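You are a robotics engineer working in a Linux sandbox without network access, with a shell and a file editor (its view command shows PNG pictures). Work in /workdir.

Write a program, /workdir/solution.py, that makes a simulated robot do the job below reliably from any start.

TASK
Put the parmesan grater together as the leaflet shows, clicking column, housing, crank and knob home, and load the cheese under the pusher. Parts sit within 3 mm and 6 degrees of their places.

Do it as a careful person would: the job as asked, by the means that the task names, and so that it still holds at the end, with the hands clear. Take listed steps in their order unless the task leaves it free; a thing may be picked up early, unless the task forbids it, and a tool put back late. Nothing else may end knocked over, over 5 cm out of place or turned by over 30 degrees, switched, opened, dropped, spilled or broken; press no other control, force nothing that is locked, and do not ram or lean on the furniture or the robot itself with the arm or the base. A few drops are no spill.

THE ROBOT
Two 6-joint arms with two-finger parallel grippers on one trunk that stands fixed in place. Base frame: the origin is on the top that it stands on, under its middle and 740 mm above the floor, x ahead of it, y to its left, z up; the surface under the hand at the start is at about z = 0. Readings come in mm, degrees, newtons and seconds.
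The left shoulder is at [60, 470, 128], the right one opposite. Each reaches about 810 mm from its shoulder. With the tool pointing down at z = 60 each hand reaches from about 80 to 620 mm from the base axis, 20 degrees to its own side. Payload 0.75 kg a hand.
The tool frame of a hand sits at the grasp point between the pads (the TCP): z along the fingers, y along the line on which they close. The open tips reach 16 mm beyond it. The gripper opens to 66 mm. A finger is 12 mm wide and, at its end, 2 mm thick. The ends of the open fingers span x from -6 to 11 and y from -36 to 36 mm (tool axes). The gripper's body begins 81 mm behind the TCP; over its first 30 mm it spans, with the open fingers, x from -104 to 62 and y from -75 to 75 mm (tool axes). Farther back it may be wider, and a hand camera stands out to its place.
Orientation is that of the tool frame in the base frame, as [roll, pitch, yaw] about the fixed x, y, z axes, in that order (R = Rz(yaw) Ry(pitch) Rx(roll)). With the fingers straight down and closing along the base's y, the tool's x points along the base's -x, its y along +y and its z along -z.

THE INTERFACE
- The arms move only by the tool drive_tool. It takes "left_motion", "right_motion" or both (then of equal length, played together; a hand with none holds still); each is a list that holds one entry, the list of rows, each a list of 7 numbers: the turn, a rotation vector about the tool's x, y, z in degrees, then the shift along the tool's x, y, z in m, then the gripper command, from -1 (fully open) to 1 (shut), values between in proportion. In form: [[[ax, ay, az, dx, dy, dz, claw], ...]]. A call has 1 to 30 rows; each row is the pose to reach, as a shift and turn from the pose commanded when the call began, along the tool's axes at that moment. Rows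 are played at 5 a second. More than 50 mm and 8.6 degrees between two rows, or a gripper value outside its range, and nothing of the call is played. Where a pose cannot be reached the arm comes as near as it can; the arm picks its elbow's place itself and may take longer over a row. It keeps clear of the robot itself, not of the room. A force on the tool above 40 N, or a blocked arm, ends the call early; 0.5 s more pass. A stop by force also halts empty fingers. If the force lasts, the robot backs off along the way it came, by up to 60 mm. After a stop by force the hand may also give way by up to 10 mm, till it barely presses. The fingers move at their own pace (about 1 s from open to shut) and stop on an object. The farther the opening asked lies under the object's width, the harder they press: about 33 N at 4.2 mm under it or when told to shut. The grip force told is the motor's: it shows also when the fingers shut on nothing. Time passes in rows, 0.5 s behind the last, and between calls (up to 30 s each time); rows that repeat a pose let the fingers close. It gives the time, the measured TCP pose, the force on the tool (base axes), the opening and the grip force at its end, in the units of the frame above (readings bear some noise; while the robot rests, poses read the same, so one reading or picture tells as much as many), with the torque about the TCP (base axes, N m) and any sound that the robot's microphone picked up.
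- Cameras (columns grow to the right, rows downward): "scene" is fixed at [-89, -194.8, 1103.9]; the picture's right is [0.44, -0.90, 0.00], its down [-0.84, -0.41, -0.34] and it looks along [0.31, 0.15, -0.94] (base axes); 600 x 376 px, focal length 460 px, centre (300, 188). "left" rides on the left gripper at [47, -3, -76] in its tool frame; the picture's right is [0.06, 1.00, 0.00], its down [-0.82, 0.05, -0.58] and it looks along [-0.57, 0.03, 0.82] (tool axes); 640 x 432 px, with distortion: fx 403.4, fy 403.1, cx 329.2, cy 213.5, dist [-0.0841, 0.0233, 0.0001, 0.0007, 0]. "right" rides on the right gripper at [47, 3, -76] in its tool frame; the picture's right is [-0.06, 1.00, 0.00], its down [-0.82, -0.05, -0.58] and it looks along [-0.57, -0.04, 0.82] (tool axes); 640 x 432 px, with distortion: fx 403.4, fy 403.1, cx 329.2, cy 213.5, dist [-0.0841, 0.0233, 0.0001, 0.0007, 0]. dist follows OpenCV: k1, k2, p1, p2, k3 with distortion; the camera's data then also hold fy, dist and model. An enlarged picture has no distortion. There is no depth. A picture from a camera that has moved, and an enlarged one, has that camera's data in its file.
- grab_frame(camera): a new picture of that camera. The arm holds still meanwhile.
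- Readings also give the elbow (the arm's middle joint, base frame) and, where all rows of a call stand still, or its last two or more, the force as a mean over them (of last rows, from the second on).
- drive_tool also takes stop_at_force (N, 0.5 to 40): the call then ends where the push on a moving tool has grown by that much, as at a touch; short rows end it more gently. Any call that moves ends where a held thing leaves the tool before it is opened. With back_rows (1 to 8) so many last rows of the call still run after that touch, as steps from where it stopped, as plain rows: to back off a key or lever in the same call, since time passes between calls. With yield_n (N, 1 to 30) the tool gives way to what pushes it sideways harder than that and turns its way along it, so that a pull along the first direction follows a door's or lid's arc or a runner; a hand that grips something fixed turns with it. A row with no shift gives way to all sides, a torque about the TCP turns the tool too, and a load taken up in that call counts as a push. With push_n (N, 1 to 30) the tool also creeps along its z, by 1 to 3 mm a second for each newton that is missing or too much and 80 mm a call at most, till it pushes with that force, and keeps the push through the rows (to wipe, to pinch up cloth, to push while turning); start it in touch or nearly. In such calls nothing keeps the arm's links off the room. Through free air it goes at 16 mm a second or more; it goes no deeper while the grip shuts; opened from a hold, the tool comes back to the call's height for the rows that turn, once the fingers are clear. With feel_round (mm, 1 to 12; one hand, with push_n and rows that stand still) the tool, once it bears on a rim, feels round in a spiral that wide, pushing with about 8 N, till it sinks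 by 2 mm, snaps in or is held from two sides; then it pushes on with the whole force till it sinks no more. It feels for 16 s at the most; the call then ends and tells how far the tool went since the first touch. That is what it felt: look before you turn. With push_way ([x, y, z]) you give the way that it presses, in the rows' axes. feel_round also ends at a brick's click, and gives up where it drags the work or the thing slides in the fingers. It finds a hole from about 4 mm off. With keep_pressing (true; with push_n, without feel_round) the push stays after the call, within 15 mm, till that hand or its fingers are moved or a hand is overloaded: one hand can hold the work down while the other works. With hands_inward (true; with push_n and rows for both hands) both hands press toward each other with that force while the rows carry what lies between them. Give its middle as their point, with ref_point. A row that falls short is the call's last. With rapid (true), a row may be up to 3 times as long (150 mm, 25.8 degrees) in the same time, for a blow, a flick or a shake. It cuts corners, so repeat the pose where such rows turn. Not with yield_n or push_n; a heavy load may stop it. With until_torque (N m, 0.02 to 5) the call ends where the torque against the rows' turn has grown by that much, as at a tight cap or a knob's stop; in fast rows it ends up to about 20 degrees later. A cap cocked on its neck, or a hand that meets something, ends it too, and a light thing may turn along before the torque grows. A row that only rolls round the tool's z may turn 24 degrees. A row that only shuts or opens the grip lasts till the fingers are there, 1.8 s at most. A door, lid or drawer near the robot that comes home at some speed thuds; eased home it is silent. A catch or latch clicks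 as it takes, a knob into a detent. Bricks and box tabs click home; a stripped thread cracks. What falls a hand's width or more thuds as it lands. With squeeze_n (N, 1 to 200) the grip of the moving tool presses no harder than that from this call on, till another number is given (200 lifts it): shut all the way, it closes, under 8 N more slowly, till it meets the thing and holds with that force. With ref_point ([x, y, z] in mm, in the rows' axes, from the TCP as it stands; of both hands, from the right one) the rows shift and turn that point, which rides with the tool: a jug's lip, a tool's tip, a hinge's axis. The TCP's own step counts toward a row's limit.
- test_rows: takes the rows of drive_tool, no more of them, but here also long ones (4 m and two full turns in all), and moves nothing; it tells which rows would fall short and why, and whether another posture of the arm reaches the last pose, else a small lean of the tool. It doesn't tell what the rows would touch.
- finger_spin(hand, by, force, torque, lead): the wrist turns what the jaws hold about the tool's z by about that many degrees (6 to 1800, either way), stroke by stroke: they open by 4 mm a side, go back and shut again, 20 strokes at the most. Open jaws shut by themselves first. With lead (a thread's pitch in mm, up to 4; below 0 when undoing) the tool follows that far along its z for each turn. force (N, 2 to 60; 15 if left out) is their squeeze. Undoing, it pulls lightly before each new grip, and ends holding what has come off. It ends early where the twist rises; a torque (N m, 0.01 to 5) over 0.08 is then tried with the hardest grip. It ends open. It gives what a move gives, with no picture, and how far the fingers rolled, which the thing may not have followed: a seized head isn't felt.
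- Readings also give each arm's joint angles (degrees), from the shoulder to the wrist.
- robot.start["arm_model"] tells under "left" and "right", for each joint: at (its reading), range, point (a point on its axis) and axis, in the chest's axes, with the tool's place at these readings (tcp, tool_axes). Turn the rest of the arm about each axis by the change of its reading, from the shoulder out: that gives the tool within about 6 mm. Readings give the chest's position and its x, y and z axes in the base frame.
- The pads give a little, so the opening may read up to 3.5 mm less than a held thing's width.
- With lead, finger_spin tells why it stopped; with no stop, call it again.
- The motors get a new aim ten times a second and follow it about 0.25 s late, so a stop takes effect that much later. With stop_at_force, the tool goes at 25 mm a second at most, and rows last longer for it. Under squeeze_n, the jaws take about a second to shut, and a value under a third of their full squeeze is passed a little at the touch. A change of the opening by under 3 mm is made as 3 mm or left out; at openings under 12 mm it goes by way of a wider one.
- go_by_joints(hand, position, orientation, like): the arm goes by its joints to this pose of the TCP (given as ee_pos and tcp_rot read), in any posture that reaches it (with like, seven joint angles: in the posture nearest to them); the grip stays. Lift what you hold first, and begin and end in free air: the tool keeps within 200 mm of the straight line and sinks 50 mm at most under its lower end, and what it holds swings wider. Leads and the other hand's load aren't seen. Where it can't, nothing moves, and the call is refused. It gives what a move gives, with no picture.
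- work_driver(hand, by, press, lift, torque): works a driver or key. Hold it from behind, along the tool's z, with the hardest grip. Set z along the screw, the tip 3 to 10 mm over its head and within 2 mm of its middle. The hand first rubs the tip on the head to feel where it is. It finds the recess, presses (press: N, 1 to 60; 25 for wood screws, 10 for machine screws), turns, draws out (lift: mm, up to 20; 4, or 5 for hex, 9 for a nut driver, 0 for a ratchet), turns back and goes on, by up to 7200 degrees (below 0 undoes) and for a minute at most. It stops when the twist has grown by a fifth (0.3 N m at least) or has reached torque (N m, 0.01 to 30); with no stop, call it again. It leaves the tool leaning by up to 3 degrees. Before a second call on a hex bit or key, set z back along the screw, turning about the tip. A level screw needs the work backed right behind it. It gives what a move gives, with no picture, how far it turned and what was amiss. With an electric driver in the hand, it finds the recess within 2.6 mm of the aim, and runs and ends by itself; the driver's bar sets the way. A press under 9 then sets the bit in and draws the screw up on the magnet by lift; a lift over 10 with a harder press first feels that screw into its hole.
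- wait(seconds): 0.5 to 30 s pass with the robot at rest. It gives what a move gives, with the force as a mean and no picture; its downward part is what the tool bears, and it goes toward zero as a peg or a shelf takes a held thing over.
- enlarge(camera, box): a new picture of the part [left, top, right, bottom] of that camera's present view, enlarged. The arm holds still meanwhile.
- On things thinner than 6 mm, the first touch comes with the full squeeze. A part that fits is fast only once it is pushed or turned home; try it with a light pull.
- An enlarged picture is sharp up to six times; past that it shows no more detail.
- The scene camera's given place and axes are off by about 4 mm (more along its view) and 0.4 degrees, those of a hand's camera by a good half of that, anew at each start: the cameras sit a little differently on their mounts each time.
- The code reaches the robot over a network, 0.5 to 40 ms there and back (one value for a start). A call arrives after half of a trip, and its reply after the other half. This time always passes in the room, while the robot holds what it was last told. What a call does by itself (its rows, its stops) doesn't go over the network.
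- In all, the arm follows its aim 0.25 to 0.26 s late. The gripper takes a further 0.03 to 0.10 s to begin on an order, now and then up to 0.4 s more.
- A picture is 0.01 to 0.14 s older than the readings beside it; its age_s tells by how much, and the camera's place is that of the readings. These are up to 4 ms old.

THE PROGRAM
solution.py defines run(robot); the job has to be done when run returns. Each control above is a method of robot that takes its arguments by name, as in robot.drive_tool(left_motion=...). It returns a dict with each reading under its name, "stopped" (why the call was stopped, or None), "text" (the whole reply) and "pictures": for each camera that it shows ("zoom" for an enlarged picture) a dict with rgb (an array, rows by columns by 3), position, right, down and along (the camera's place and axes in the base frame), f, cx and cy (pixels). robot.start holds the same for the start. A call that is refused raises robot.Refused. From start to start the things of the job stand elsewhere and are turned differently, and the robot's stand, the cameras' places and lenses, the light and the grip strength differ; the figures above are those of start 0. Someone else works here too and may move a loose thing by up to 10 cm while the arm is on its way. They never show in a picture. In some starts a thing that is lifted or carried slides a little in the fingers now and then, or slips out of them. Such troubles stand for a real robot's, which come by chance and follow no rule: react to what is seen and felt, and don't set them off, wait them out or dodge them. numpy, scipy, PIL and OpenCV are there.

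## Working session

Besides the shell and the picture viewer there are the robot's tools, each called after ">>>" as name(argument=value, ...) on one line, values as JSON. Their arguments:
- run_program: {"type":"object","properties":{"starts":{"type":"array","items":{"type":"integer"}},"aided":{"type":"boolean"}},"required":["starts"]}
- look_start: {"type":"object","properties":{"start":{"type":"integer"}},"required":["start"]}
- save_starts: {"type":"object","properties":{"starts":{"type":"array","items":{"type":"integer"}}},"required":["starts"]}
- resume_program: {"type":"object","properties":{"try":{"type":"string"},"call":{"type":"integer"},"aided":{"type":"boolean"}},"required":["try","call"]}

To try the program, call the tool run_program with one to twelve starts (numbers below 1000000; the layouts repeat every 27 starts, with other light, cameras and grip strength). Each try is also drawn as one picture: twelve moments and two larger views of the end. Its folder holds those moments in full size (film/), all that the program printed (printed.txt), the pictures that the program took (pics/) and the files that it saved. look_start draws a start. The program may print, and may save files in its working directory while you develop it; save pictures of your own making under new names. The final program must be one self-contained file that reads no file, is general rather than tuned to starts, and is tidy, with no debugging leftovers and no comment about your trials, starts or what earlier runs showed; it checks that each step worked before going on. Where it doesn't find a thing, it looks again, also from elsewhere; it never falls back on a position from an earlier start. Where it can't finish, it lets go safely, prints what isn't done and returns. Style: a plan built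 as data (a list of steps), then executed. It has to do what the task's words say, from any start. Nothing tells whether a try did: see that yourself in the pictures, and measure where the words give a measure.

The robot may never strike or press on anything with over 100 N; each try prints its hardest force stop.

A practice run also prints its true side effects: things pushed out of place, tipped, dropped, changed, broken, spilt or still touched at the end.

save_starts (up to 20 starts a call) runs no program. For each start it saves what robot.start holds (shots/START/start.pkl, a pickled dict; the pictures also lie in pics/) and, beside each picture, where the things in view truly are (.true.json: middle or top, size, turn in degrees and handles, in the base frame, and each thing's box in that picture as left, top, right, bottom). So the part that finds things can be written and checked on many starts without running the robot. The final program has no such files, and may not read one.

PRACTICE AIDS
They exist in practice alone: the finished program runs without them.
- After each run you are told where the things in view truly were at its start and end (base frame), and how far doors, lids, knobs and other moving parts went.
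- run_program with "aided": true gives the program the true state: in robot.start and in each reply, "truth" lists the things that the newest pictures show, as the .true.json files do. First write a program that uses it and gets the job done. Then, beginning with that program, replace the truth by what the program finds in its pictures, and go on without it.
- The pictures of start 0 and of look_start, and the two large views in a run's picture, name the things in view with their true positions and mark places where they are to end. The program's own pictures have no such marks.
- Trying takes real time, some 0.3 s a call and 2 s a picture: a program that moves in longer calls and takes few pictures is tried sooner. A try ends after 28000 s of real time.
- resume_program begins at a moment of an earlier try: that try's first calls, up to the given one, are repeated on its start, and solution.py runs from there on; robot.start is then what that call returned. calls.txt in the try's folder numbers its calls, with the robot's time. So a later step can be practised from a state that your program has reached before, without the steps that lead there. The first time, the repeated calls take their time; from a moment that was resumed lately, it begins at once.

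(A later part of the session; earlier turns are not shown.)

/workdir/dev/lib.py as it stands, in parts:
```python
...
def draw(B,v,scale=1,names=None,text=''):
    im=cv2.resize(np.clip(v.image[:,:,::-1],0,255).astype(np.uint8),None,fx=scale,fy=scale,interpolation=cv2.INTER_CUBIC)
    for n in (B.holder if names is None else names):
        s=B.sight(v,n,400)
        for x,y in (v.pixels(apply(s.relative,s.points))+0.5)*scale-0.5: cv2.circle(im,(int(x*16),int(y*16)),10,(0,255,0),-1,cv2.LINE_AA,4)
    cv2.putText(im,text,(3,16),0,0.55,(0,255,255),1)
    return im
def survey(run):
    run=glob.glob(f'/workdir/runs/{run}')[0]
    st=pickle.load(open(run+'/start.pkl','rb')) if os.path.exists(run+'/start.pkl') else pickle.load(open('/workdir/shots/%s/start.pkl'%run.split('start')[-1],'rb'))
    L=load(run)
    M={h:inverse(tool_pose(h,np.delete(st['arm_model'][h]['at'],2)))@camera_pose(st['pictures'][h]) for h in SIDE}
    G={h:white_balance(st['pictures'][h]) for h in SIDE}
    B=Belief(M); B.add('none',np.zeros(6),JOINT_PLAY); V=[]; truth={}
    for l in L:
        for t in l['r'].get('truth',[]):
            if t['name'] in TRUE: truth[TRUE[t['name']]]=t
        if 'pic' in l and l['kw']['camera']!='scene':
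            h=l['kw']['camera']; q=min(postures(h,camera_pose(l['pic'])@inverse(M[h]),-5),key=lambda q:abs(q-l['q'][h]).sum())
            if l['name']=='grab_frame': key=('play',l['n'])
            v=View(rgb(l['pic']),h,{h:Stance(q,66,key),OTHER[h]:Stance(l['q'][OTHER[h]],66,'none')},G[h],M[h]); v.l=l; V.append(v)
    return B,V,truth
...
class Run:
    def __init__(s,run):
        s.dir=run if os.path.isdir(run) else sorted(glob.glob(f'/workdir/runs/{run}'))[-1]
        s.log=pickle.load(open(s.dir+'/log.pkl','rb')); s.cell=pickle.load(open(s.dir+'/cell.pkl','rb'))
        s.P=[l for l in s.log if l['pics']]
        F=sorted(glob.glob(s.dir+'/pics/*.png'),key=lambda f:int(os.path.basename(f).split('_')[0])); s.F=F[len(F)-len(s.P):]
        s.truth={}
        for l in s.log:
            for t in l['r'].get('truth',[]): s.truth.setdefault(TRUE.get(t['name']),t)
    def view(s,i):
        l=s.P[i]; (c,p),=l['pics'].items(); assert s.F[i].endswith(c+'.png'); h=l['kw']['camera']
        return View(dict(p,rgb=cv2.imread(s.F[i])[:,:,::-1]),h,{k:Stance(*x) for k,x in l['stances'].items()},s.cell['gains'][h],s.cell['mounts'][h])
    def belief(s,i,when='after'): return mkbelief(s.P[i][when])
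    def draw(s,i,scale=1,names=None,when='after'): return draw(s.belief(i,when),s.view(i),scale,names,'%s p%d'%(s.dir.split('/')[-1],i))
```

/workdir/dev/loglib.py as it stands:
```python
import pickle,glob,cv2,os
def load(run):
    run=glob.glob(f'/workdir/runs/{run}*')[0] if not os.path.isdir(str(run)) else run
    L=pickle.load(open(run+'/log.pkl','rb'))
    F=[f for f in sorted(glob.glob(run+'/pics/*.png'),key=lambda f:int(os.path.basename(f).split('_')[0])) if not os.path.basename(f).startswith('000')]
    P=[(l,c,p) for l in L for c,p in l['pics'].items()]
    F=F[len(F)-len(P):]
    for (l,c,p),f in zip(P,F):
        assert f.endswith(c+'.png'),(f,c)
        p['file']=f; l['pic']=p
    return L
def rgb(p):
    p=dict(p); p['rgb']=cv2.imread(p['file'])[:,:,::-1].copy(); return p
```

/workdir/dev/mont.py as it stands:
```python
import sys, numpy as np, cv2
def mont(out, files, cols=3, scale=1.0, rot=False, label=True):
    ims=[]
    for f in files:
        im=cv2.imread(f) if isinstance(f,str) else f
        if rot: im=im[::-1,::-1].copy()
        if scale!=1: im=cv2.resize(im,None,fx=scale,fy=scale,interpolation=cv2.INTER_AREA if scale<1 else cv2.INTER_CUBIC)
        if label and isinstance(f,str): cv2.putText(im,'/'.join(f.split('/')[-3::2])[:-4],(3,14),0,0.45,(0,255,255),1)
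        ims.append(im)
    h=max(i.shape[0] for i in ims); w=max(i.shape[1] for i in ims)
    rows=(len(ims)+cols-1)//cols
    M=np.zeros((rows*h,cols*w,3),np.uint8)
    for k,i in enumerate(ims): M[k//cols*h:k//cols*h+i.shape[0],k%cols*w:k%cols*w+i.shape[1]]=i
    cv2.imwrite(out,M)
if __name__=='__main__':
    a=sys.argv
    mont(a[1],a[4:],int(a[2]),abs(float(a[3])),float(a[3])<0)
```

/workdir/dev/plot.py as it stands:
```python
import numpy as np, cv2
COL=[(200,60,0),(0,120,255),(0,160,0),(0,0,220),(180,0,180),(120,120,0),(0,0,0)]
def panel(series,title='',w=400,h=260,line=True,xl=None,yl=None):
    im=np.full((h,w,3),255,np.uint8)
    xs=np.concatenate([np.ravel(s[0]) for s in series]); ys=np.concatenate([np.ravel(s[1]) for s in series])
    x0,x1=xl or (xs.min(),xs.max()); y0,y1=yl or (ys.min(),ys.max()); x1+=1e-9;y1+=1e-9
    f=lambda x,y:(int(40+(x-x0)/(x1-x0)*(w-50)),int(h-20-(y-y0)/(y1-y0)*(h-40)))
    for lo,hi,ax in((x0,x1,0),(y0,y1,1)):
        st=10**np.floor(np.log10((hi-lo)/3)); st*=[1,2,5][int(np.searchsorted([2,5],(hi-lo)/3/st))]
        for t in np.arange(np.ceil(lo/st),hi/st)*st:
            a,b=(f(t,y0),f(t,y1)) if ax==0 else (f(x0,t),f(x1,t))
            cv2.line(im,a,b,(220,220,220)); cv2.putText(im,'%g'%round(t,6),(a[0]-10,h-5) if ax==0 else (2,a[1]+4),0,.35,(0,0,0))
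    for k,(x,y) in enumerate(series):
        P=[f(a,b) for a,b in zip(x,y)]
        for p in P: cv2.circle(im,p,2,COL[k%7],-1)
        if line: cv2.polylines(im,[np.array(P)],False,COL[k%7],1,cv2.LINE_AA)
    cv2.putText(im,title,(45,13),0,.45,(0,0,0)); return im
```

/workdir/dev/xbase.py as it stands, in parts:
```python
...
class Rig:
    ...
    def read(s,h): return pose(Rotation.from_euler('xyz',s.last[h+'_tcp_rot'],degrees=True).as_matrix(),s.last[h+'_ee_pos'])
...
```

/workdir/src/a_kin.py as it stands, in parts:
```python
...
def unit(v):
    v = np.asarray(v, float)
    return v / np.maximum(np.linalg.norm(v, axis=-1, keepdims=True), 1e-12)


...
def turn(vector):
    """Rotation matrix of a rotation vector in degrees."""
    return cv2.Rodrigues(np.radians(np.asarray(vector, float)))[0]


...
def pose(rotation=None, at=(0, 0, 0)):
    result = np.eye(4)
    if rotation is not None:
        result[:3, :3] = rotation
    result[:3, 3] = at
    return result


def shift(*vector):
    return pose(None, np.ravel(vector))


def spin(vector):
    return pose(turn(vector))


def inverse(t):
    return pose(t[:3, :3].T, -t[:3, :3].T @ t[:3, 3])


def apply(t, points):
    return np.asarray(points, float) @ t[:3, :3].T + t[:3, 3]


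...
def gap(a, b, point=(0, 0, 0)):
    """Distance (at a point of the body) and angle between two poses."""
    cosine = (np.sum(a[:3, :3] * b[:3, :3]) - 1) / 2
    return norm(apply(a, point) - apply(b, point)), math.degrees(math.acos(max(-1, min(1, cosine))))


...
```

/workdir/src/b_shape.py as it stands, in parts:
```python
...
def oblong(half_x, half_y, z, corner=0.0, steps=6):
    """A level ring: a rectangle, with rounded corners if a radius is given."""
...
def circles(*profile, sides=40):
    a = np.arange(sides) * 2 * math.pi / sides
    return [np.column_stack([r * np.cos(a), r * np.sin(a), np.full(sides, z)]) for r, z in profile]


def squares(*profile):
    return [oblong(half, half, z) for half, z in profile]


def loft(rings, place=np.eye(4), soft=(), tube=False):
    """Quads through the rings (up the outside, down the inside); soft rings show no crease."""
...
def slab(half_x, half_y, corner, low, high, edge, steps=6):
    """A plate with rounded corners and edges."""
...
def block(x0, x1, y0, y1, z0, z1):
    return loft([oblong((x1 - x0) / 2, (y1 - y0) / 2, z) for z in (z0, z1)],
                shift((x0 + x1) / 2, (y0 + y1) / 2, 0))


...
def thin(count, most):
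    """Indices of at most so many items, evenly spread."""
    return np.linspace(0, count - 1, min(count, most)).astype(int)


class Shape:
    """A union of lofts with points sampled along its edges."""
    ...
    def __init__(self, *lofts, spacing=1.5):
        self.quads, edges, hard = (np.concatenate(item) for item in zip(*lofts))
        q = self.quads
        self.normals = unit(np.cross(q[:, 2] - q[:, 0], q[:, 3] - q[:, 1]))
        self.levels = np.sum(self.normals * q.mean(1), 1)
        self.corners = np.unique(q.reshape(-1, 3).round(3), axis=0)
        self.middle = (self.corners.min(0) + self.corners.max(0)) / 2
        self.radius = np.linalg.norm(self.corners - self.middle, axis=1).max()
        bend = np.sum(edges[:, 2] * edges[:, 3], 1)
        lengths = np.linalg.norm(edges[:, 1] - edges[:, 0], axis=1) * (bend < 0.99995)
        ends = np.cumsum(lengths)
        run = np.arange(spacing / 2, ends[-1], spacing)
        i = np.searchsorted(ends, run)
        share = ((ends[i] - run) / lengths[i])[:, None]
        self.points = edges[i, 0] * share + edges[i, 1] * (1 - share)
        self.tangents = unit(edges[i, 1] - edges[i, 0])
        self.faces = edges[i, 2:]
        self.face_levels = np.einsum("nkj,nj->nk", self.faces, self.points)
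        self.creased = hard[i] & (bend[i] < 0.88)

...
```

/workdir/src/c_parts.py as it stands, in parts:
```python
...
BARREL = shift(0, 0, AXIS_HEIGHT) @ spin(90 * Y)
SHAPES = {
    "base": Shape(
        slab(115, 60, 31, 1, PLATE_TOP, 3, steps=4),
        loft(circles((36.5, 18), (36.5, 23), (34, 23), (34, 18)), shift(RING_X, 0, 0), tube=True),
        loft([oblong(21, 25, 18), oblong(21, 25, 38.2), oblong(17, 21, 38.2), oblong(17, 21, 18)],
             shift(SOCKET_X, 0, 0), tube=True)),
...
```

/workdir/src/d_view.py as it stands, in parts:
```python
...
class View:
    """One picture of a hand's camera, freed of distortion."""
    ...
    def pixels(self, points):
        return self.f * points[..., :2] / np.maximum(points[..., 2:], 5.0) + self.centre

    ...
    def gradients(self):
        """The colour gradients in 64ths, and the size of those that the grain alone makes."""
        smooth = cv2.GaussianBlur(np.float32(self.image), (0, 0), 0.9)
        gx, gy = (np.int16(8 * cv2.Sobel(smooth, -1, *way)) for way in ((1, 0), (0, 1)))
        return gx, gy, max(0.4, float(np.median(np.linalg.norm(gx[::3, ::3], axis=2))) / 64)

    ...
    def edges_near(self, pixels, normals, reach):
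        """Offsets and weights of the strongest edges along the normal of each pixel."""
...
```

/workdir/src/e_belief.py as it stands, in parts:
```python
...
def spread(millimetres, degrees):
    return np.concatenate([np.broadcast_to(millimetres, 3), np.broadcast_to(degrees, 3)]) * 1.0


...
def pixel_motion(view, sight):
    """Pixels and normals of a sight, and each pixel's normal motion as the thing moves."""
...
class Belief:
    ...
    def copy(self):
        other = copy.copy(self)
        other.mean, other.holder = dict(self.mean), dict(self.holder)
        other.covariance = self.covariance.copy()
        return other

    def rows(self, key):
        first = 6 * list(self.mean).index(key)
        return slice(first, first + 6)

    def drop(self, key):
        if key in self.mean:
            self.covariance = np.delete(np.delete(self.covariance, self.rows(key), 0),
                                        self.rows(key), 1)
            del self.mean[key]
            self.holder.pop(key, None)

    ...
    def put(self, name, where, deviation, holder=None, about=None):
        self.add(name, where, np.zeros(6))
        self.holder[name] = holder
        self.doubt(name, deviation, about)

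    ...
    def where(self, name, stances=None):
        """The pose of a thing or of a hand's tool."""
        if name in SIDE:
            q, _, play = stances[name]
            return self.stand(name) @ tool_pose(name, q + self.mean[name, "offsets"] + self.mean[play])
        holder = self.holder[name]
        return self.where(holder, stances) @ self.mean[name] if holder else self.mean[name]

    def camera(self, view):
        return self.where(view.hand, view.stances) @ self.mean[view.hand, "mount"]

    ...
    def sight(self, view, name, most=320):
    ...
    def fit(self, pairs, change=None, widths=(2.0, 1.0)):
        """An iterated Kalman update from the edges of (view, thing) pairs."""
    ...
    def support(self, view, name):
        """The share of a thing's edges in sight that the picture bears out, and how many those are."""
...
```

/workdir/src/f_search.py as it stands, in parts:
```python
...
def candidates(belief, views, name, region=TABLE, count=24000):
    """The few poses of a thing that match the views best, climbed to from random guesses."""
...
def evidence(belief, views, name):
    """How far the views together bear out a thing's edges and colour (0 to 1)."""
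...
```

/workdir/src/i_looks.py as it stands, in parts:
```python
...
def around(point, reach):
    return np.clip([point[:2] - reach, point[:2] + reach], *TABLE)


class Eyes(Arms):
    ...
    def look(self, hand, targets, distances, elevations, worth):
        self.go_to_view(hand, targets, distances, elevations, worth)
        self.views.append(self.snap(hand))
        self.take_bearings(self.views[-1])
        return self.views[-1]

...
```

View /workdir/pics/m.png

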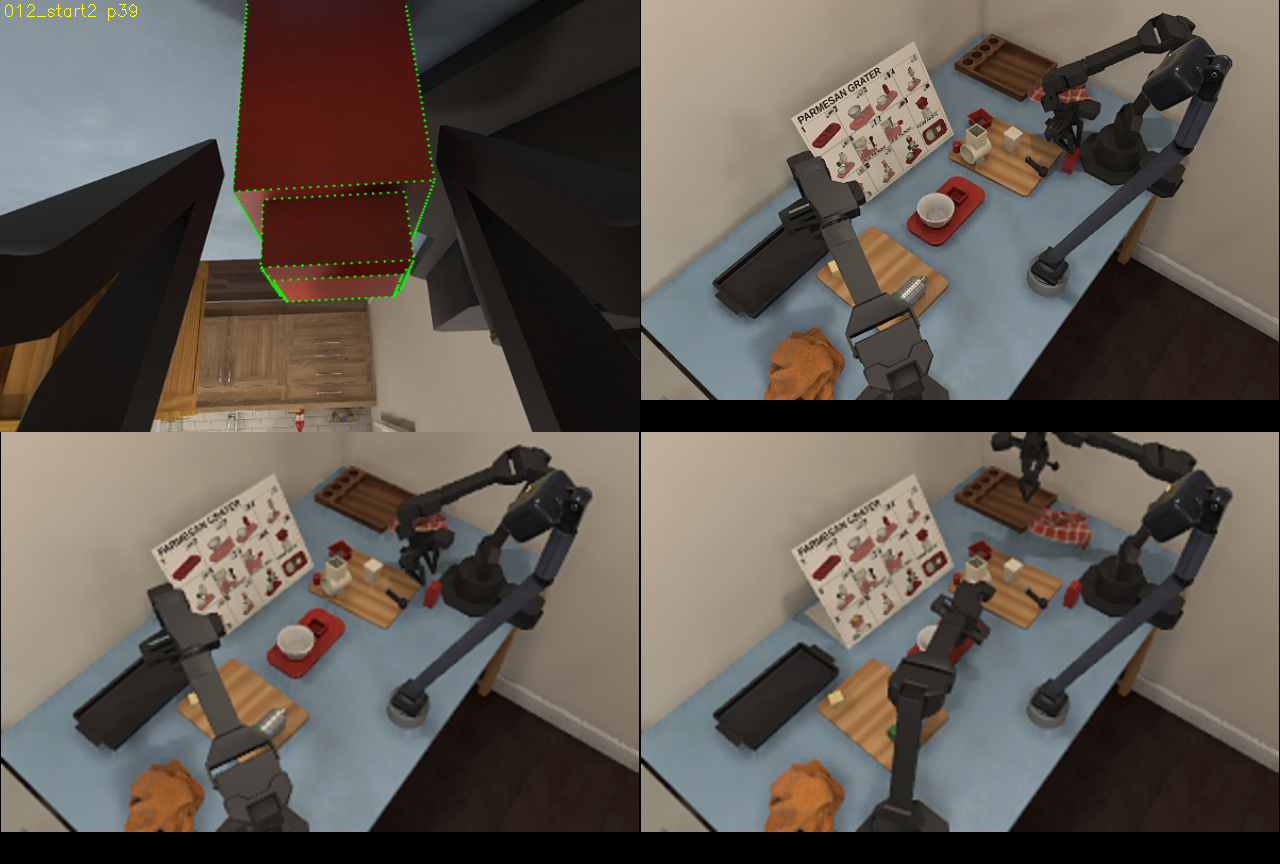

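```bash
cd /workdir && rm -f pics/m.png; cat > dev/b.py <<'E'
from lib import *
R=Run('012_start8'); V=[R.view(i) for i in (48,49)]; B=R.belief(49)
W=B.where('housing'); ims=[]
for T in (W,W@spin(180*Z)):
    b=B.copy(); b.put('housing',T,spread(15,10)); b.fit([(v,'housing') for v in V]); print(evidence(b,V,'housing'),[b.support(v,'housing') for v in V])
    for v in V:
        im=draw(b,v,3,['housing']); c=(v.pixels(apply(inverse(b.camera(v))@b.where('housing'),SHAPES['housing'].middle))*3).astype(int); ims.append(im[c[1]-280:c[1]+320,c[0]-250:c[0]+250])
mont('/workdir/pics/m.png',ims,4)
B.drop('housing')
for k in range(3): print([round(gap(c,W)[1]) for c in candidates(B,V,'housing',around(W[:3,3],60),30000)])
E
python dev/b.py; cat dev/ba.py | head -100; cat dev/pshapes.py | head -30
```

```text
0.7288770213099184 [(0.8280437868671499, 1.0), (0.8483733621456623, 1.0)]
0.7094456267385104 [(0.7787127659173484, 1.0), (0.8530121755812257, 1.0)]
[1, 180]
[180, 1]
[1, 178]
from dv import *
import pickle,time
def verts(n,p,dev):
    e=np.concatenate([l[1] for l in BUILD[n](p)]); i,s=dev
    return e[i,0]*s+e[i,1]*(1-s)
def step(T,d,c): return shift(c+d[:3])@pose(turn(d[3:]))@shift(-c)@T
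def adjust(groups,P,PAR,reach,sig,free_obj=True,free_dim=True,fixed=(),P0=None,dimsig=1.5,PAR0=None,level=()):
    S={n:Shape(*BUILD[n](PAR[n]),spacing=0.7 if n in('knob','crank','cheese') else 1.5) for n in P}
    idx={}; k=0
    for gi in range(len(groups)): idx[gi]=np.arange(k,k+6); k+=6
    dV={}
    for n in P:
        idx[n]=np.arange(k,k+6); k+=6
        idx[n,'d']=np.arange(k,k+len(PAR[n])); k+=len(PAR[n])
        dV[n]=np.stack([(verts(n,D({**PAR[n],a:PAR[n][a]+0.01}),S[n].dev)-S[n].points)/0.01 for a in PAR[n]],2)
    rows=[]
    for gi,g in enumerate(groups):
        for v in g:
            G=v.grads(); 
            for n in P:
                i,W,c,u,nn,o=samples(v,n,S,P,500,v.mask)
                if len(i)<5: continue
                z=v.f/403
                off,w=peaks(G,u,nn,int(reach*z**0.7))
                a=v.f/c[:,2:]*np.column_stack([nn,-np.sum(nn*c[:,:2],1)/c[:,2]])@v.T[:3,:3].T
                J=np.hstack([-a,-np.radians(np.cross(W-v.T[:3,3],a)),a*free_obj,np.radians(np.cross(W-P[n][:3,3],a))*free_obj,np.einsum('nj,njk->nk',a@P[n][:3,:3],dV[n][i])*free_dim])
                rows.append((np.concatenate([idx[gi],idx[n],idx[n,'d']]),J,off,w,z**0.5,n,gi))
    prior=np.zeros(k); mean=np.zeros(k)
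    for gi,g in enumerate(groups):
        prior[idx[gi]]=[.01]*3+[.1]*3; mean[idx[gi]]=np.r_[g[0].T0[:3,3]-g[0].T[:3,3],turn_vector(g[0].T0[:3,:3]@g[0].T[:3,:3].T)]
    for n in P:
        prior[idx[n]]=[10,10,1e5,1e6,1e6,10] if n in level else [.01]*6
        mean[idx[n]]=np.r_[P0[n][:3,3]-P[n][:3,3],turn_vector(P0[n][:3,:3]@P[n][:3,:3].T)]
        prior[idx[n,'d']]=[1e7 if (n,a) in fixed else 1/dimsig**2 for a in PAR[n]]
        mean[idx[n,'d']]=[PAR0[n][a]-PAR[n][a] for a in PAR[n]]
    x=np.zeros(k)
    for s in sig:
        H=np.diag(prior); b=prior*mean; stat={}
        for ix,J,off,w,z,n,gi in rows:
            e=off-(J@x[ix])[:,None]; r=w*np.exp(-0.5*(e/(s*z))**2); t=r.sum(1)
            y=(r*off).sum(1)/(t+1e-9); ww=t/(t+0.15)/(s*z)**2
            H[np.ix_(ix,ix)]+=J.T@(J*ww[:,None]); b[ix]+=J.T@(ww*y)
            for key in (n,gi): stat.setdefault(key,[]).extend(((np.abs(e)<0.8*z)&(w>0.1)).any(1))
        x=np.linalg.solve(H,b)
    for gi,g in enumerate(groups):
        T=step(g[0].T,x[idx[gi]],g[0].T[:3,3])
        for v in g: v.T=T
    for n in P:
        P[n]=step(P[n],x[idx[n]],P[n][:3,3])
        for a,d in zip(list(PAR[n]),x[idx[n,'d']]): PAR[n][a]+=float(np.clip(d,-1.5,1.5))
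    return S,{n:round(float(np.mean(v)),2) for n,v in stat.items()}
def groups_of(L):
    groups=[]
    for l in L:
        if l['name']=='grab_frame':
            v=DView(l['pic']); v.l=l; v.h=l['kw']['camera']; groups.append([v])
        elif l['name']=='enlarge' and l['tag']!='leaf': groups[-1].append(DView(l['pic']))
    M={}
    for h in SIDE:
        ims=[g[0].im.max(2) for g in groups if g[0].h==h]
        if ims:
            m=cv2.morphologyEx((np.percentile(ims,70,axis=0)<75).astype(np.uint8),cv2.MORPH_OPEN,np.ones((5,5)))
            M[h]=cv2.dilate(m,np.ones((13,13)))
    for g in groups:
        g[0].mask=M[g[0].h]>0
        for v in g[1:]:
            z=v.f/g[0].f; v.mask=cv2.warpAffine(M[g[0].h],np.array([[z,0,v.c[0]-z*g[0].c[0]],[0,z,v.c[1]-z*g[0].c[1]]]),v.im.shape[1::-1])>0
    return groups
if __name__=='__main__':
    L=load('005'); S={n:Shape(*BUILD[n](PAR[n])) for n in PAR}; P={}
    for l in L:
        for t in l['r'].get('truth',[]):
            if t['name'] in TRUE: P[TRUE[t['name']]]=truepose(t,S)
    P['hopper']=step(P['hopper'],np.array([0,0,0,13,7,0.]),np.array([455,-412,24.]))
    P0=dict(P); PAR0={n:D(PAR[n]) for n in PAR}
    groups=groups_of(L)[1:]
    for g in groups:
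        v=g[0]; gx,gy=v.grads(); mag=np.sqrt((gx**2+gy**2).sum(2)); ang=0.5*np.arctan2(2*(gx*gy).sum(2),(gx**2-gy**2).sum(2))
        maps=np.stack([cv2.GaussianBlur((mag/(mag+4)*(mag>2)*np.cos(ang-k*np.pi/8)**16*~v.mask).astype(np.float32),(0,0),2.5) for k in range(8)])
        maps=np.pad(maps,((0,0),(80,80),(80,80)))
        sm=[samples(v,n,S,P,150,v.mask) for n in P]; c=np.vstack([s[2] for s in sm]); nn=np.vstack([s[4] for s in sm])
        b=np.round(np.arctan2(nn[:,1],nn[:,0])*8/np.pi).astype(int)%8
        rv=np.array(list(itertools.product(np.arange(-5,5.1,.4),np.arange(-5,5.1,.4),np.arange(-5,5.1,1))))
        u=np.clip(v.px(np.einsum('mij,nj->mni',Rotation.from_rotvec(rv,degrees=True).as_matrix(),c)).round().astype(int)+80,0,[799,591])
        best=rv[maps[b,u[...,1],u[...,0]].sum(1).argmax()]
        for w in g: w.T=w.T@spin(-best)
    level=[n for n in P if n not in('hopper','drum')]
    kw=dict(P0=P0,PAR0=PAR0,level=level,fixed=[('base','hx'),('wide','hy'),('small','hy'),('wide','top'),('small','top')])
    t=time.time()
    for reach,sig,fo,fd in ((14,[6,6,5,4,4,3],0,0),(10,[4,3,3,2.5,2],1,0),(8,[3,2.5,2,2,1.5],1,1),(6,[2,2,1.5,1.5,1],1,1),(4,[1.5,1,1,.8],1,1),(3,[1,.8,.6,.5],1,1)):
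        S,st=adjust(groups,P,PAR,reach,sig,fo,fd,**kw); print(time.time()-t)
    print(st)
    for n in P: print(n,{a:round(b,2) for a,b in PAR[n].items()},np.array(gap(P[n],P0[n])))
    pickle.dump((P,{n:dict(PAR[n]) for n in PAR},[g[0].T for g in groups],P0),open('dev/ba005.pkl','wb'))
    mont('pics/m.png',[draw(groups[i][1],S,P) for i in (2,5,12,20,23,30,34,41,49)],3,1)
# parametric shapes for measuring
def slab(hx,hy,c,z0,z1,r0,r1,steps=6):
    R=[]
    for a in (0,30,60,90):
        i=r0*(1-math.sin(math.radians(a))); R.append(oblong(hx-i,hy-i,z0+r0*(1-math.cos(math.radians(a))),c-i,steps))
    for a in (90,60,30,0):
        i=r1*(1-math.sin(math.radians(a))); R.append(oblong(hx-i,hy-i,z1-r1*(1-math.cos(math.radians(a))),c-i,steps))
    return R
class D(dict): __getattr__=dict.__getitem__
PAR={
'base':D(hx=115,hy=60,c=30,z0=3,z1=18,r1=2.5,r0=0.5,rx=-42,ro=36,ri=33,rz=23,sx=45,sox=20,soy=24,six=16,siy=20,sz=38),
'column':D(hx=15,hy=19,z1=68,tx=10.5,ty=14.5,z2=79,ux=8.5,uy=12.5,z3=82),
'housing':D(fx=15,fy=19,az=44,r=28,ri=23.5,x0=-33,x1=35,rh=8,co=22,ci=19,top=118),
'drum':D(rc=26,ri=20,zc=22,r=22,z1=81,r2=20,z2=84,rs=7,z3=102,r3=5.5,z4=104),
'hopper':D(so=25.5,si=23,sz=14,no=22,ni=19,to=30,ti=27,top=32),
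'pusher':D(h=16.5,z1=56,c=21,top=66,cr=4,r=2.5),
'cheese':D(h=15.5,top=31,cr=1.5,r=1.0),
'crank':D(r=13,z=21,r2=12,z2=22,L=62,rb=9,zb=9,aw=7,az=8,rp=4.5,zp=25,rq=3.2,zq=27),
'knob':D(r0=11,z1=20,r1=11.5,z2=24,r2=12.5,z3=29,r3=12,r4=8.5,top=33),
'bowl':D(r0=30,z1=6,r1=31,z2=22,r2=42,z3=46,r3=48,r4=47.5,top=47,r5=45,r6=26,z6=5),
'wide':D(hx=110,hy=135,c=15,top=12,r=1.5),
'small':D(hx=100,hy=135,c=15,top=12,r=1.5),
}
ALONG=spin([0,90,0])
BUILD={
'base':lambda p:[loft(slab(p.hx,p.hy,p.c,p.z0,p.z1,p.r0,p.r1),soft=range(8)),
   loft(circles((p.ro,p.z1),(p.ro,p.rz),(p.ri,p.rz),(p.ri,p.z1)),shift(p.rx,0,0),tube=True),
   loft([oblong(p.sox,p.soy,p.z1),oblong(p.sox,p.soy,p.sz),oblong(p.six,p.siy,p.sz),oblong(p.six,p.siy,p.z1)],shift(p.sx,0,0),tube=True)],
'column':lambda p:[loft([oblong(p.hx,p.hy,0),oblong(p.hx,p.hy,p.z1),oblong(p.tx,p.ty,p.z1),oblong(p.tx,p.ty,p.z2),oblong(p.ux,p.uy,p.z3)])],
'housing':lambda p:[loft([oblong(p.fx,p.fy,0),oblong(p.fx,p.fy,p.az-20)],soft=[1]),
```

View /workdir/pics/m.png

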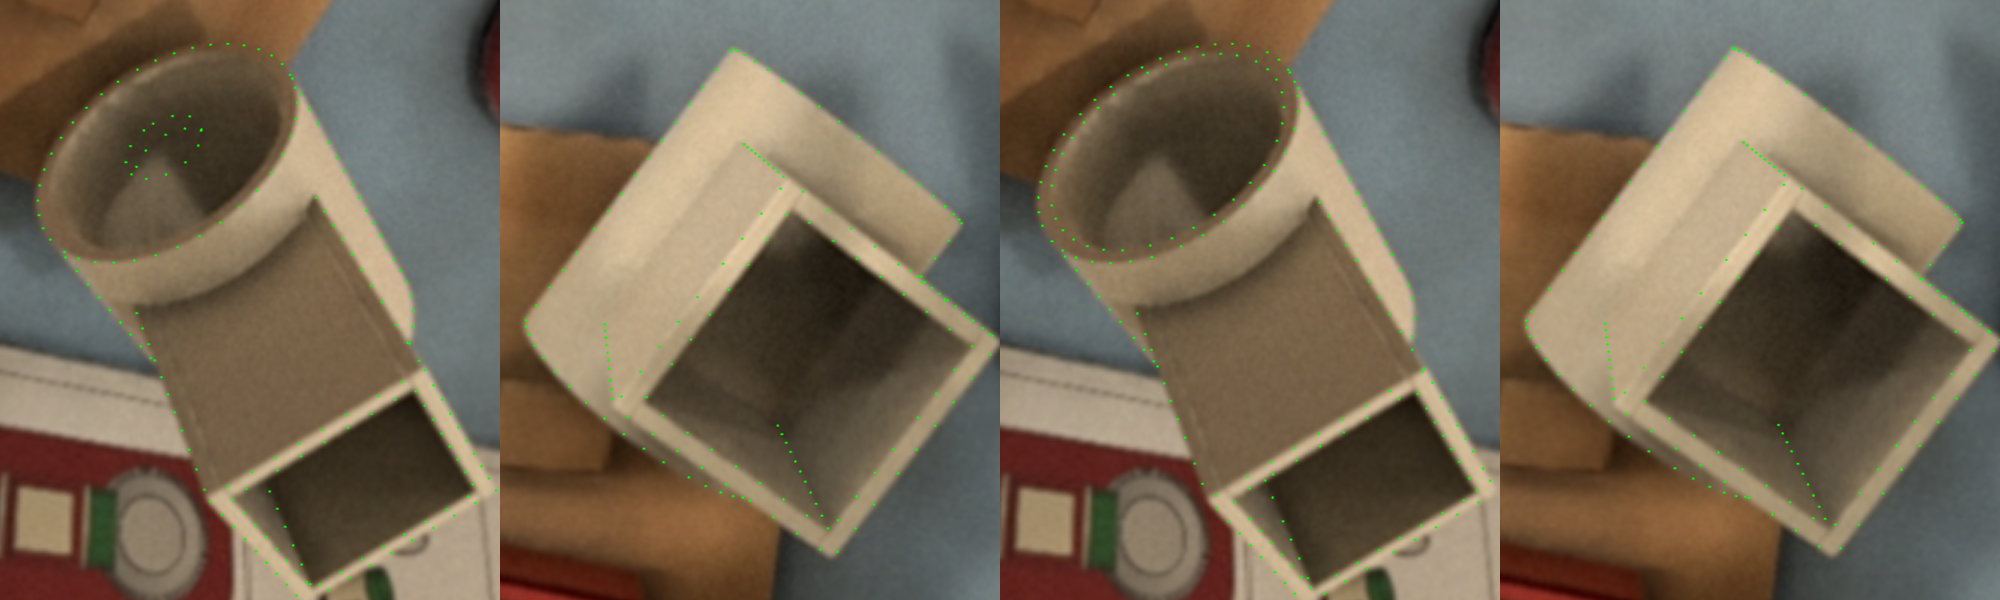

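```bash
cd /workdir && cat > dev/dims.py <<'E'
from lib import *
exec(open('/workdir/src/b_shape.py').read().replace("self.tangents =","self.dev=(i,share); self.tangents ="))
BUILD={
'housing':lambda P:[
  loft([oblong(12.5,15.5,17),oblong(12.5,15.5,0),oblong(P('fx',16),P('fy',19),0),oblong(P('fx'),P('fy'),27)],soft=(3,)),
  loft(circles((P('r',29),P('x0',-34)),(P('r'),P('x1',34)),(P('rh',8.5),P('x1')),(P('rh'),P('xw',30)),(P('ri',25.5),P('xw')),(P('ri'),P('x0'))),shift(0,0,P('az',48))@spin(90*Y),soft=(4,),tube=True),
  loft(squares((P('co',20.5),67),(P('co'),118),(P('ci',17.5),118),(P('ci'),67)),shift(P('cx',0),0,0),soft=(0,3),tube=True)],
'base':lambda P:[slab(115,P('hy',60),P('c',31),P('z0',1),18,P('e',3),steps=4),
  loft(circles((P('ro',36.5),18),(P('ro'),P('rz',23)),(P('ri',34),P('rz')),(P('ri'),18)),shift(P('rx',-44.2),0,0),tube=True),
  loft([oblong(P('ox',21),P('oy',25),18),oblong(P('ox'),P('oy'),P('sz',38.2)),oblong(P('ix',17),P('iy',21),P('sz')),oblong(P('ix'),P('iy'),18)],shift(P('sx',42.4),0,0),tube=True)],
'bowl':lambda P:[loft(circles((P('r0',31),0),(P('r1',32.5),8),(P('r15',39),17),(P('r2',44),26),(P('r25',46.5),36),(48,46),(P('r3',47.5),47),(P('r4',45.5),47),(41.3,27),(P('r6',27),P('z6',4.7)),sides=48),soft=(1,2,3,4,5,6,8))],
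'column':lambda P:[loft([oblong(P('hx',15),P('hy',19),0),oblong(P('hx'),P('hy'),P('z1',66)),oblong(P('tx',11),P('ty',14),P('z1')),oblong(P('tx'),P('ty'),P('z2',80)),oblong(P('ux',9),P('uy',12),82)])],
'drum':lambda P:[loft(circles((P('r0',5.6),0),(P('rs',7.1),P('z0',1.5)),(P('rs'),P('z1',20)),(P('r1',22.4),P('z1')),(P('r',24),P('z2',22)),(P('r'),P('z3',82)),(P('rc',26),P('z3')),(P('rc'),104),(P('ri',21),104),(P('ri'),44)),soft=(9,))],
'crank':lambda P:[loft(circles((P('ri',8),15),(P('ri'),0),(13,0),(13,P('z1',18)),(P('r2',11.8),P('z2',20)),sides=32)),
  loft(circles((P('rb',9),P('b0',0)),(P('rb'),P('zb',8.8)),(P('rp',5),P('zb')),(P('rp'),P('zp',25)),(P('rq',3.5),P('zq',27)),sides=24),shift(62,0,0)),block(9,58,-P('aw',7.5),P('aw'),P('a0',0),P('az',8.3))],
'knob':lambda P:[loft(circles((P('ri',6.5),18),(P('ri'),0),(P('r0',11.5),0),(P('r1',11.3),18),(P('r2',12.2),23.6),(P('r3',11.5),30),(P('r4',8),33),sides=32),soft=(3,4,5))],
'hopper':lambda P:[loft(squares((P('so',24.5),0),(P('so'),P('sz',16)),(P('no',21.3),P('sz')),(30,P('top',32)),(P('ti',26.5),P('top')),(P('ni',17.6),P('nz',16)),(P('ni'),P('lz',14)),(P('si',22),P('lz')),(P('si'),0)),tube=True)],
'pusher':lambda P:[loft(squares((P('h',16.4),0),(P('h'),54))),slab(P('c',21),P('c'),P('cr',4),P('z1',53.5),66,P('e',3),steps=4)],
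'cheese':lambda P:[loft(squares((P('h',15.25),0.25),(P('h'),30.75)))],
}
class Par(dict):
    def __call__(s,k,d=None): return s.setdefault(k,d)
def refine(n,data,show=6,fixed=()):
    P=Par(); BUILD[n](P); P0=dict(P); keys=list(P); K=len(keys)
    for reach,sig in ((6,[2.5,2,1.5]),(4,[1.5,1.2,1]),(3,[1,.8,.7]),(3,[.8,.6,.5]),(2,[.6,.5,.45])):
        S=SHAPES[n]=Shape(*BUILD[n](P),spacing=1.0); i,sh=S.dev; dV=[]
        for k in keys:
            e=np.concatenate([l[1] for l in BUILD[n](Par({**P,k:P[k]+.01}))]); dV.append((e[i,0]*sh+e[i,1]*(1-sh)-S.points)/.01)
        dV=np.stack(dV,2); look={p.tobytes():j for j,p in enumerate(S.points)}; rows=[]
        for v,b,_ in data:
            s=b.sight(v,n,900)
            if len(s.points)<10: rows.append(None); continue
            px,nr,mo=pixel_motion(v,s); g=math.sqrt(max(s.scale,1)); off,w=v.edges_near(px,nr,reach*g)
            rows.append((np.hstack([mo,np.einsum('nj,njk->nk',mo[:,:3],dV[[look[p.tobytes()] for p in s.points]])])/g,off/g,w))
        xs=np.zeros((len(data),6)); xd=np.zeros(K)
        for s_ in sig:
            pr=np.array([1e6 if k in fixed else 1 for k in keys],float); H=np.diag(pr); r=pr*np.array([P0[k]-P[k] for k in keys]); back=[]; ok=[]
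            for j,row in enumerate(rows):
                if row is None: continue
                J,off,w=row; e=off-(J@np.r_[xs[j],xd])[:,None]; o=w*np.exp(-.5*(e/s_)**2); o*=0.2/s_**2/(o.sum(1,keepdims=True)+.15)
                A=J.T*o.sum(1)@J; g=J.T@(o*off).sum(1); A[:6,:6]+=np.eye(6)*.1; Ai=np.linalg.inv(A[:6,:6])
                H+=A[6:,6:]-A[6:,:6]@Ai@A[:6,6:]; r+=g[6:]-A[6:,:6]@Ai@g[:6]; back.append((j,Ai,A[:6,6:],g[:6])); ok.append(((abs(e)<.8)&(w>.1)).any(1).mean())
            xd=np.linalg.solve(H,r)
            for j,Ai,C,g in back: xs[j]=Ai@(g-C@xd)
        for (v,b,_),x in zip(data,xs): b.mean[n]=b.mean[n]@pose(turn(x[3:]),x[:3])
        for k,d in zip(keys,xd): P[k]+=float(np.clip(d,-1.2,1.2))
    sd=np.sqrt(np.diag(np.linalg.inv(H)))
    print(n,len(data),'ok %.2f'%np.mean(ok),' '.join('%s %.2f(%g)±%.2f'%(k,P[k],P0[k],s) for k,s in zip(keys,sd)),flush=True)
    ims=[]
    for j in thin(len(data),show):
        v,b,tag=data[j]; s=b.sight(v,n,900); px=v.pixels(apply(s.relative,s.points)); lo,hi=px.min(0)-8,px.max(0)+8; z=480/max(hi-lo)
        im=cv2.warpAffine(v.image[:,:,::-1],np.array([[z,0,-lo[0]*z],[0,z,-lo[1]*z]]),(480,480),flags=cv2.INTER_CUBIC); im=np.uint8(255*(im/255)**.75)
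        for x,y in (px[::2]-lo)*z: cv2.circle(im,(int(x*16),int(y*16)),9,(0,255,0),-1,cv2.LINE_AA,4)
        cv2.putText(im,tag,(3,16),0,.5,(0,255,255),1); ims.append(im)
    return ims
def gather(n,runs,most=45):
    data=[]
    for r in runs:
        R=Run(r); tr=open(R.dir+'/trace.txt').read(); import re
        ps={int(p) for p in re.findall(r'track p(\d+) \w+ %s True'%n,tr)}
        for l in re.findall(r'find %s 0.[5-9]\d* \[([\d, ]+)\]'%n,tr):
            if l.count(',')<4: ps|=set(eval(l+','))
        data+=[(R,p) for p in sorted(ps)]
    out=[]
    for j in thin(len(data),most*2):
        R,p=data[j]; b=R.belief(p)
        if n not in b.holder: continue
        v=R.view(p)
        if 'housing' in b.holder and '012_start8' in R.dir: b.mean['housing']=b.mean['housing']@spin(180*Z)
        s=b.sight(v,n)
        if s.share>.3 and s.scale>1.2: out.append((v,b,'%s p%d'%(R.dir.split('/')[-1],p)))
    return [out[j] for j in thin(len(out),most)]
if __name__=='__main__':
    View.gradients=lru_cache(60)(View.gradients.__wrapped__)
    runs=sum((sorted(glob.glob('/workdir/runs/'+a)) for a in sys.argv[3:]),[]); runs=[r for r in runs if os.path.exists(r+'/cell.pkl')]; ims=[]
    for n in sys.argv[1].split(','): ims+=refine(n,gather(n,runs),int(sys.argv[2]))
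    if ims: mont('/workdir/pics/m.png',ims,4)
E
rm -f pics/m.png; python dev/dims.py housing 8 '011*' '012*'; python - <<'E'
import sys; sys.path.insert(0,'dev')
from lib import *
print({n:t['size'] for n,t in Run('012_start8').truth.items()})
E
```

```text
housing 25 ok 0.83 fx 16.09(16)±0.06 fy 19.01(19)±0.06 r 29.01(29)±0.03 x0 -34.08(-34)±0.08 x1 33.98(34)±0.09 rh 8.52(8.5)±0.06 xw 33.62(30)±0.23 ri 26.24(25.5)±0.08 az 48.13(48)±0.06 co 20.51(20.5)±0.03 ci 17.53(17.5)±0.03 cx -0.08(0)±0.10Traceback (most recent call last):
  File "<stdin>", line 3, in <module>
KeyError: 'size'
```

View /workdir/pics/m.png

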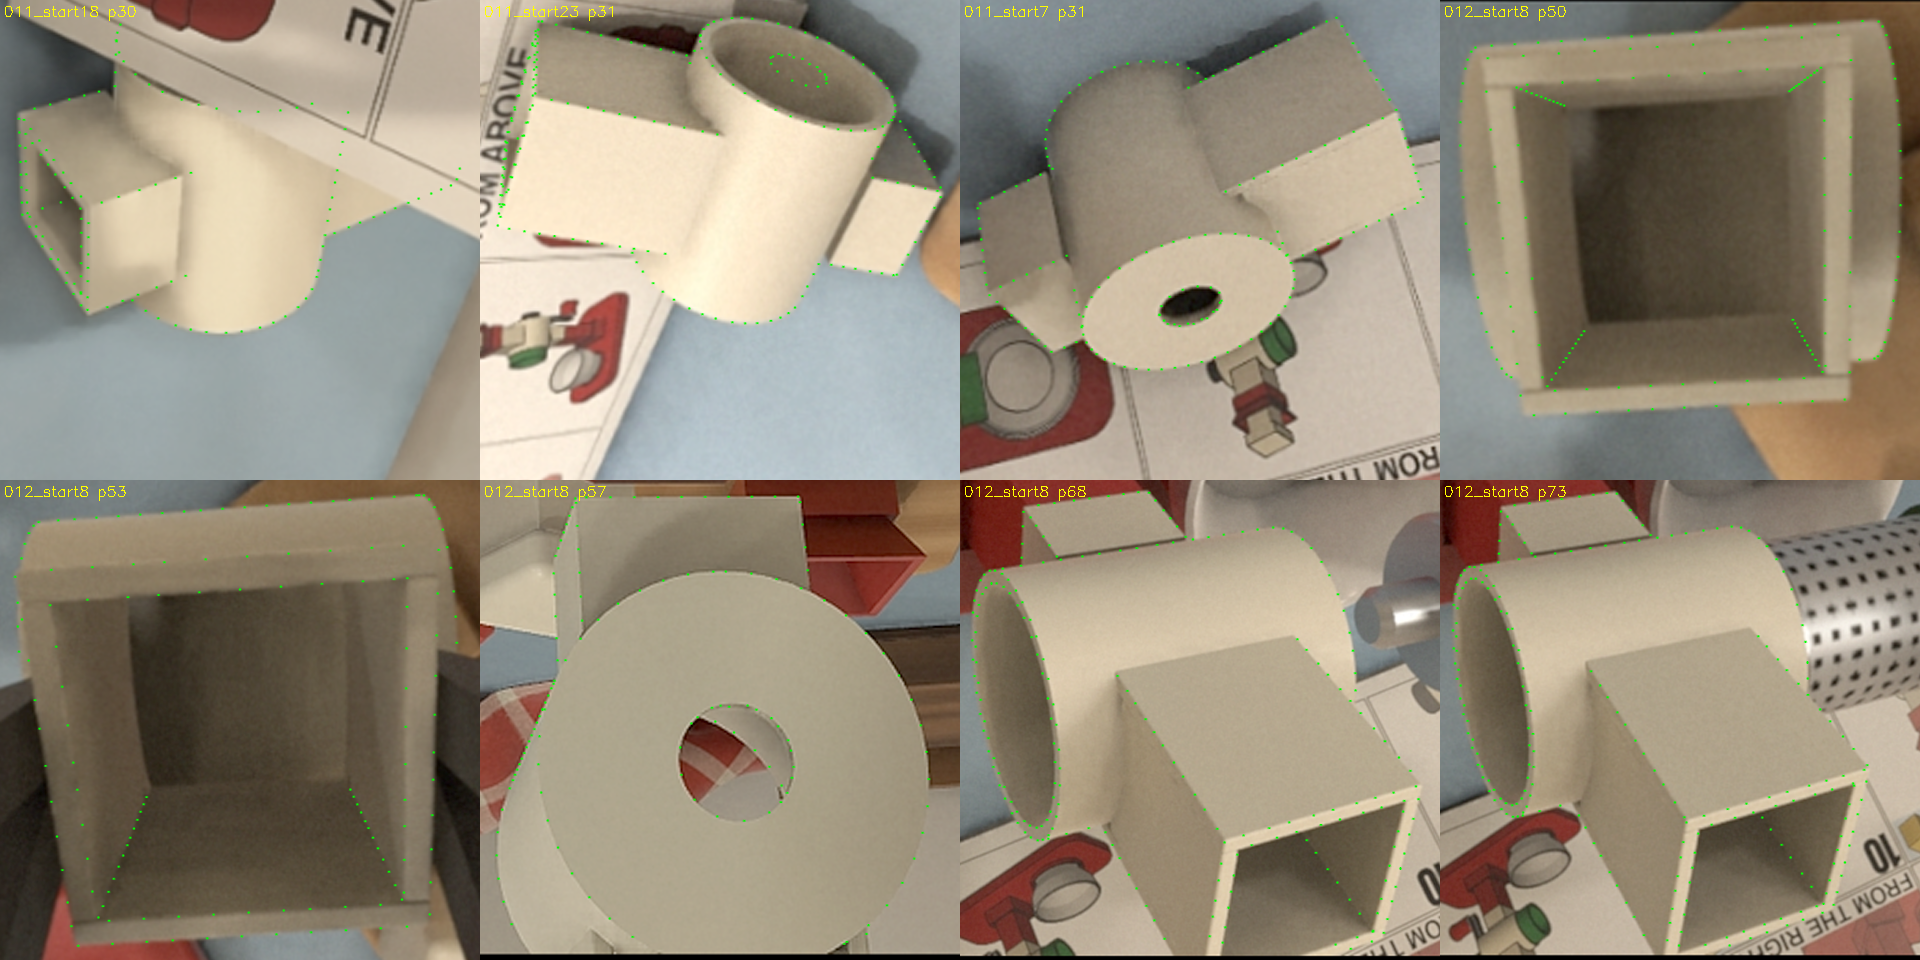

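```bash
cd /workdir && cat >> src/f_search.py <<'E'


def mouth_vote(belief, view):
    """Above 0 where a view shows the housing's ends as believed, below 0 if they are swapped.

    The closed end has contrast round its small hole, the open end has it within its rim."""
    camera, barrel = belief.camera(view), belief.where("housing", view.stances) @ BARREL
    eye = apply(inverse(barrel), camera[:3, 3])
    end = np.sign(eye[2])
    points = apply(barrel, np.vstack(circles(*((r, 34 * end) for r in (6.3, 10.7, 23.2, 27.6)))))
    cells = view.cells(*apply(inverse(camera), points).T).reshape(4, -1)
    hidden = belief.hidden(camera[:3, 3], points, view.stances, "housing").reshape(4, -1)
    clear = np.all(view.free.ravel()[cells] & ~hidden, 0)
    if end * unit(eye - 34 * end * Z)[2] < 0.4 or clear.mean() < 0.5:
        return 0.0
    light = np.log(cv2.blur(view.image, (2, 2)).reshape(-1, 3)[cells[:, clear]].mean(2) + 5)
    hole, rim = np.median(np.abs(light[0::2] - light[1::2]), 1)
    return end * (hole - rim) / (hole + rim + 0.03)
E
cat > dev/b.py <<'E'
from lib import *
for r in ['011_start7','011_start18','011_start23','011_start26','012_start2','012_start8']:
    R=Run(r); out=[]
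    for i in range(len(R.P)):
        b=R.belief(i)
        if 'housing' in b.holder:
            m=mouth_vote(b,R.view(i))
            if m: out.append('%d:%.2f'%(i,m))
    print(r,*out)
E
python dev/b.py; rm -f pics/m.png; python dev/dims.py base,bowl,column,drum,hopper,crank 2 '011*' '012*'
```

```text
011_start7 15:0.96 17:0.96 20:0.95 31:0.98 32:0.97
011_start18
011_start23
011_start26 37:0.80
012_start2
012_start8 18:-0.25 42:-0.94 44:-0.93 47:-0.93 48:-0.38 55:-0.81 57:-0.84 58:-0.86 60:-0.86
base 43 ok 0.72 hy 59.69(60)±0.02 c 30.26(31)±0.09 z0 4.88(1)±0.12 e 0.25(3)±0.13 ro 35.94(36.5)±0.03 rz 25.63(23)±0.06 ri 35.86(34)±0.02 rx -44.17(-44.2)±0.04 ox 21.06(21)±0.02 oy 25.07(25)±0.03 sz 40.55(38.2)±0.06 ix 17.28(17)±0.02 iy 21.32(21)±0.03 sx 41.80(42.4)±0.05
bowl 37 ok 0.77 r0 31.54(31)±0.05 r1 32.10(32.5)±0.10 r15 39.01(39)±0.06 r2 44.52(44)±0.03 r25 46.61(46.5)±0.04 r3 47.08(47.5)±0.02 r4 47.15(45.5)±0.02 r6 26.82(27)±0.03 z6 5.68(4.7)±0.08
column 27 ok 0.82 hx 15.28(15)±0.03 hy 19.41(19)±0.04 z1 65.53(66)±0.04 tx 11.24(11)±0.03 ty 14.31(14)±0.03 z2 79.80(80)±0.04 ux 9.24(9)±0.03 uy 12.30(12)±0.03
drum 20 ok 0.82 r0 5.48(5.6)±0.99 rs 8.08(7.1)±0.05 z0 -0.01(1.5)±0.21 z1 20.26(20)±0.21 r1 22.95(22.4)±0.91 r 24.06(24)±0.05 z2 20.35(22)±0.17 z3 83.01(82)±0.06 rc 27.01(26)±0.06 ri 21.45(21)±0.05
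hopper 8 ok 0.85 so 24.60(24.5)±0.07 sz 16.16(16)±0.18 no 21.33(21.3)±0.14 top 32.19(32)±0.18 ti 26.65(26.5)±0.03 ni 17.52(17.6)±0.04 nz 16.07(16)±0.20 lz 16.29(14)±0.21 si 22.89(22)±0.14
crank 10 ok 0.72 ri 8.00(8)±1.00 z1 18.87(18)±0.22 r2 12.88(11.8)±0.04 z2 18.95(20)±0.22 rb 9.03(9)±0.05 b0 1.68(0)±0.37 zb 10.90(8.8)±0.30 rp 4.99(5)±0.06 zp 25.77(25)±0.46 rq 3.52(3.5)±0.08 zq 28.70(27)±0.31 aw 7.71(7.5)±0.04 a0 1.85(0)±0.32 az 9.86(8.3)±0.23
```

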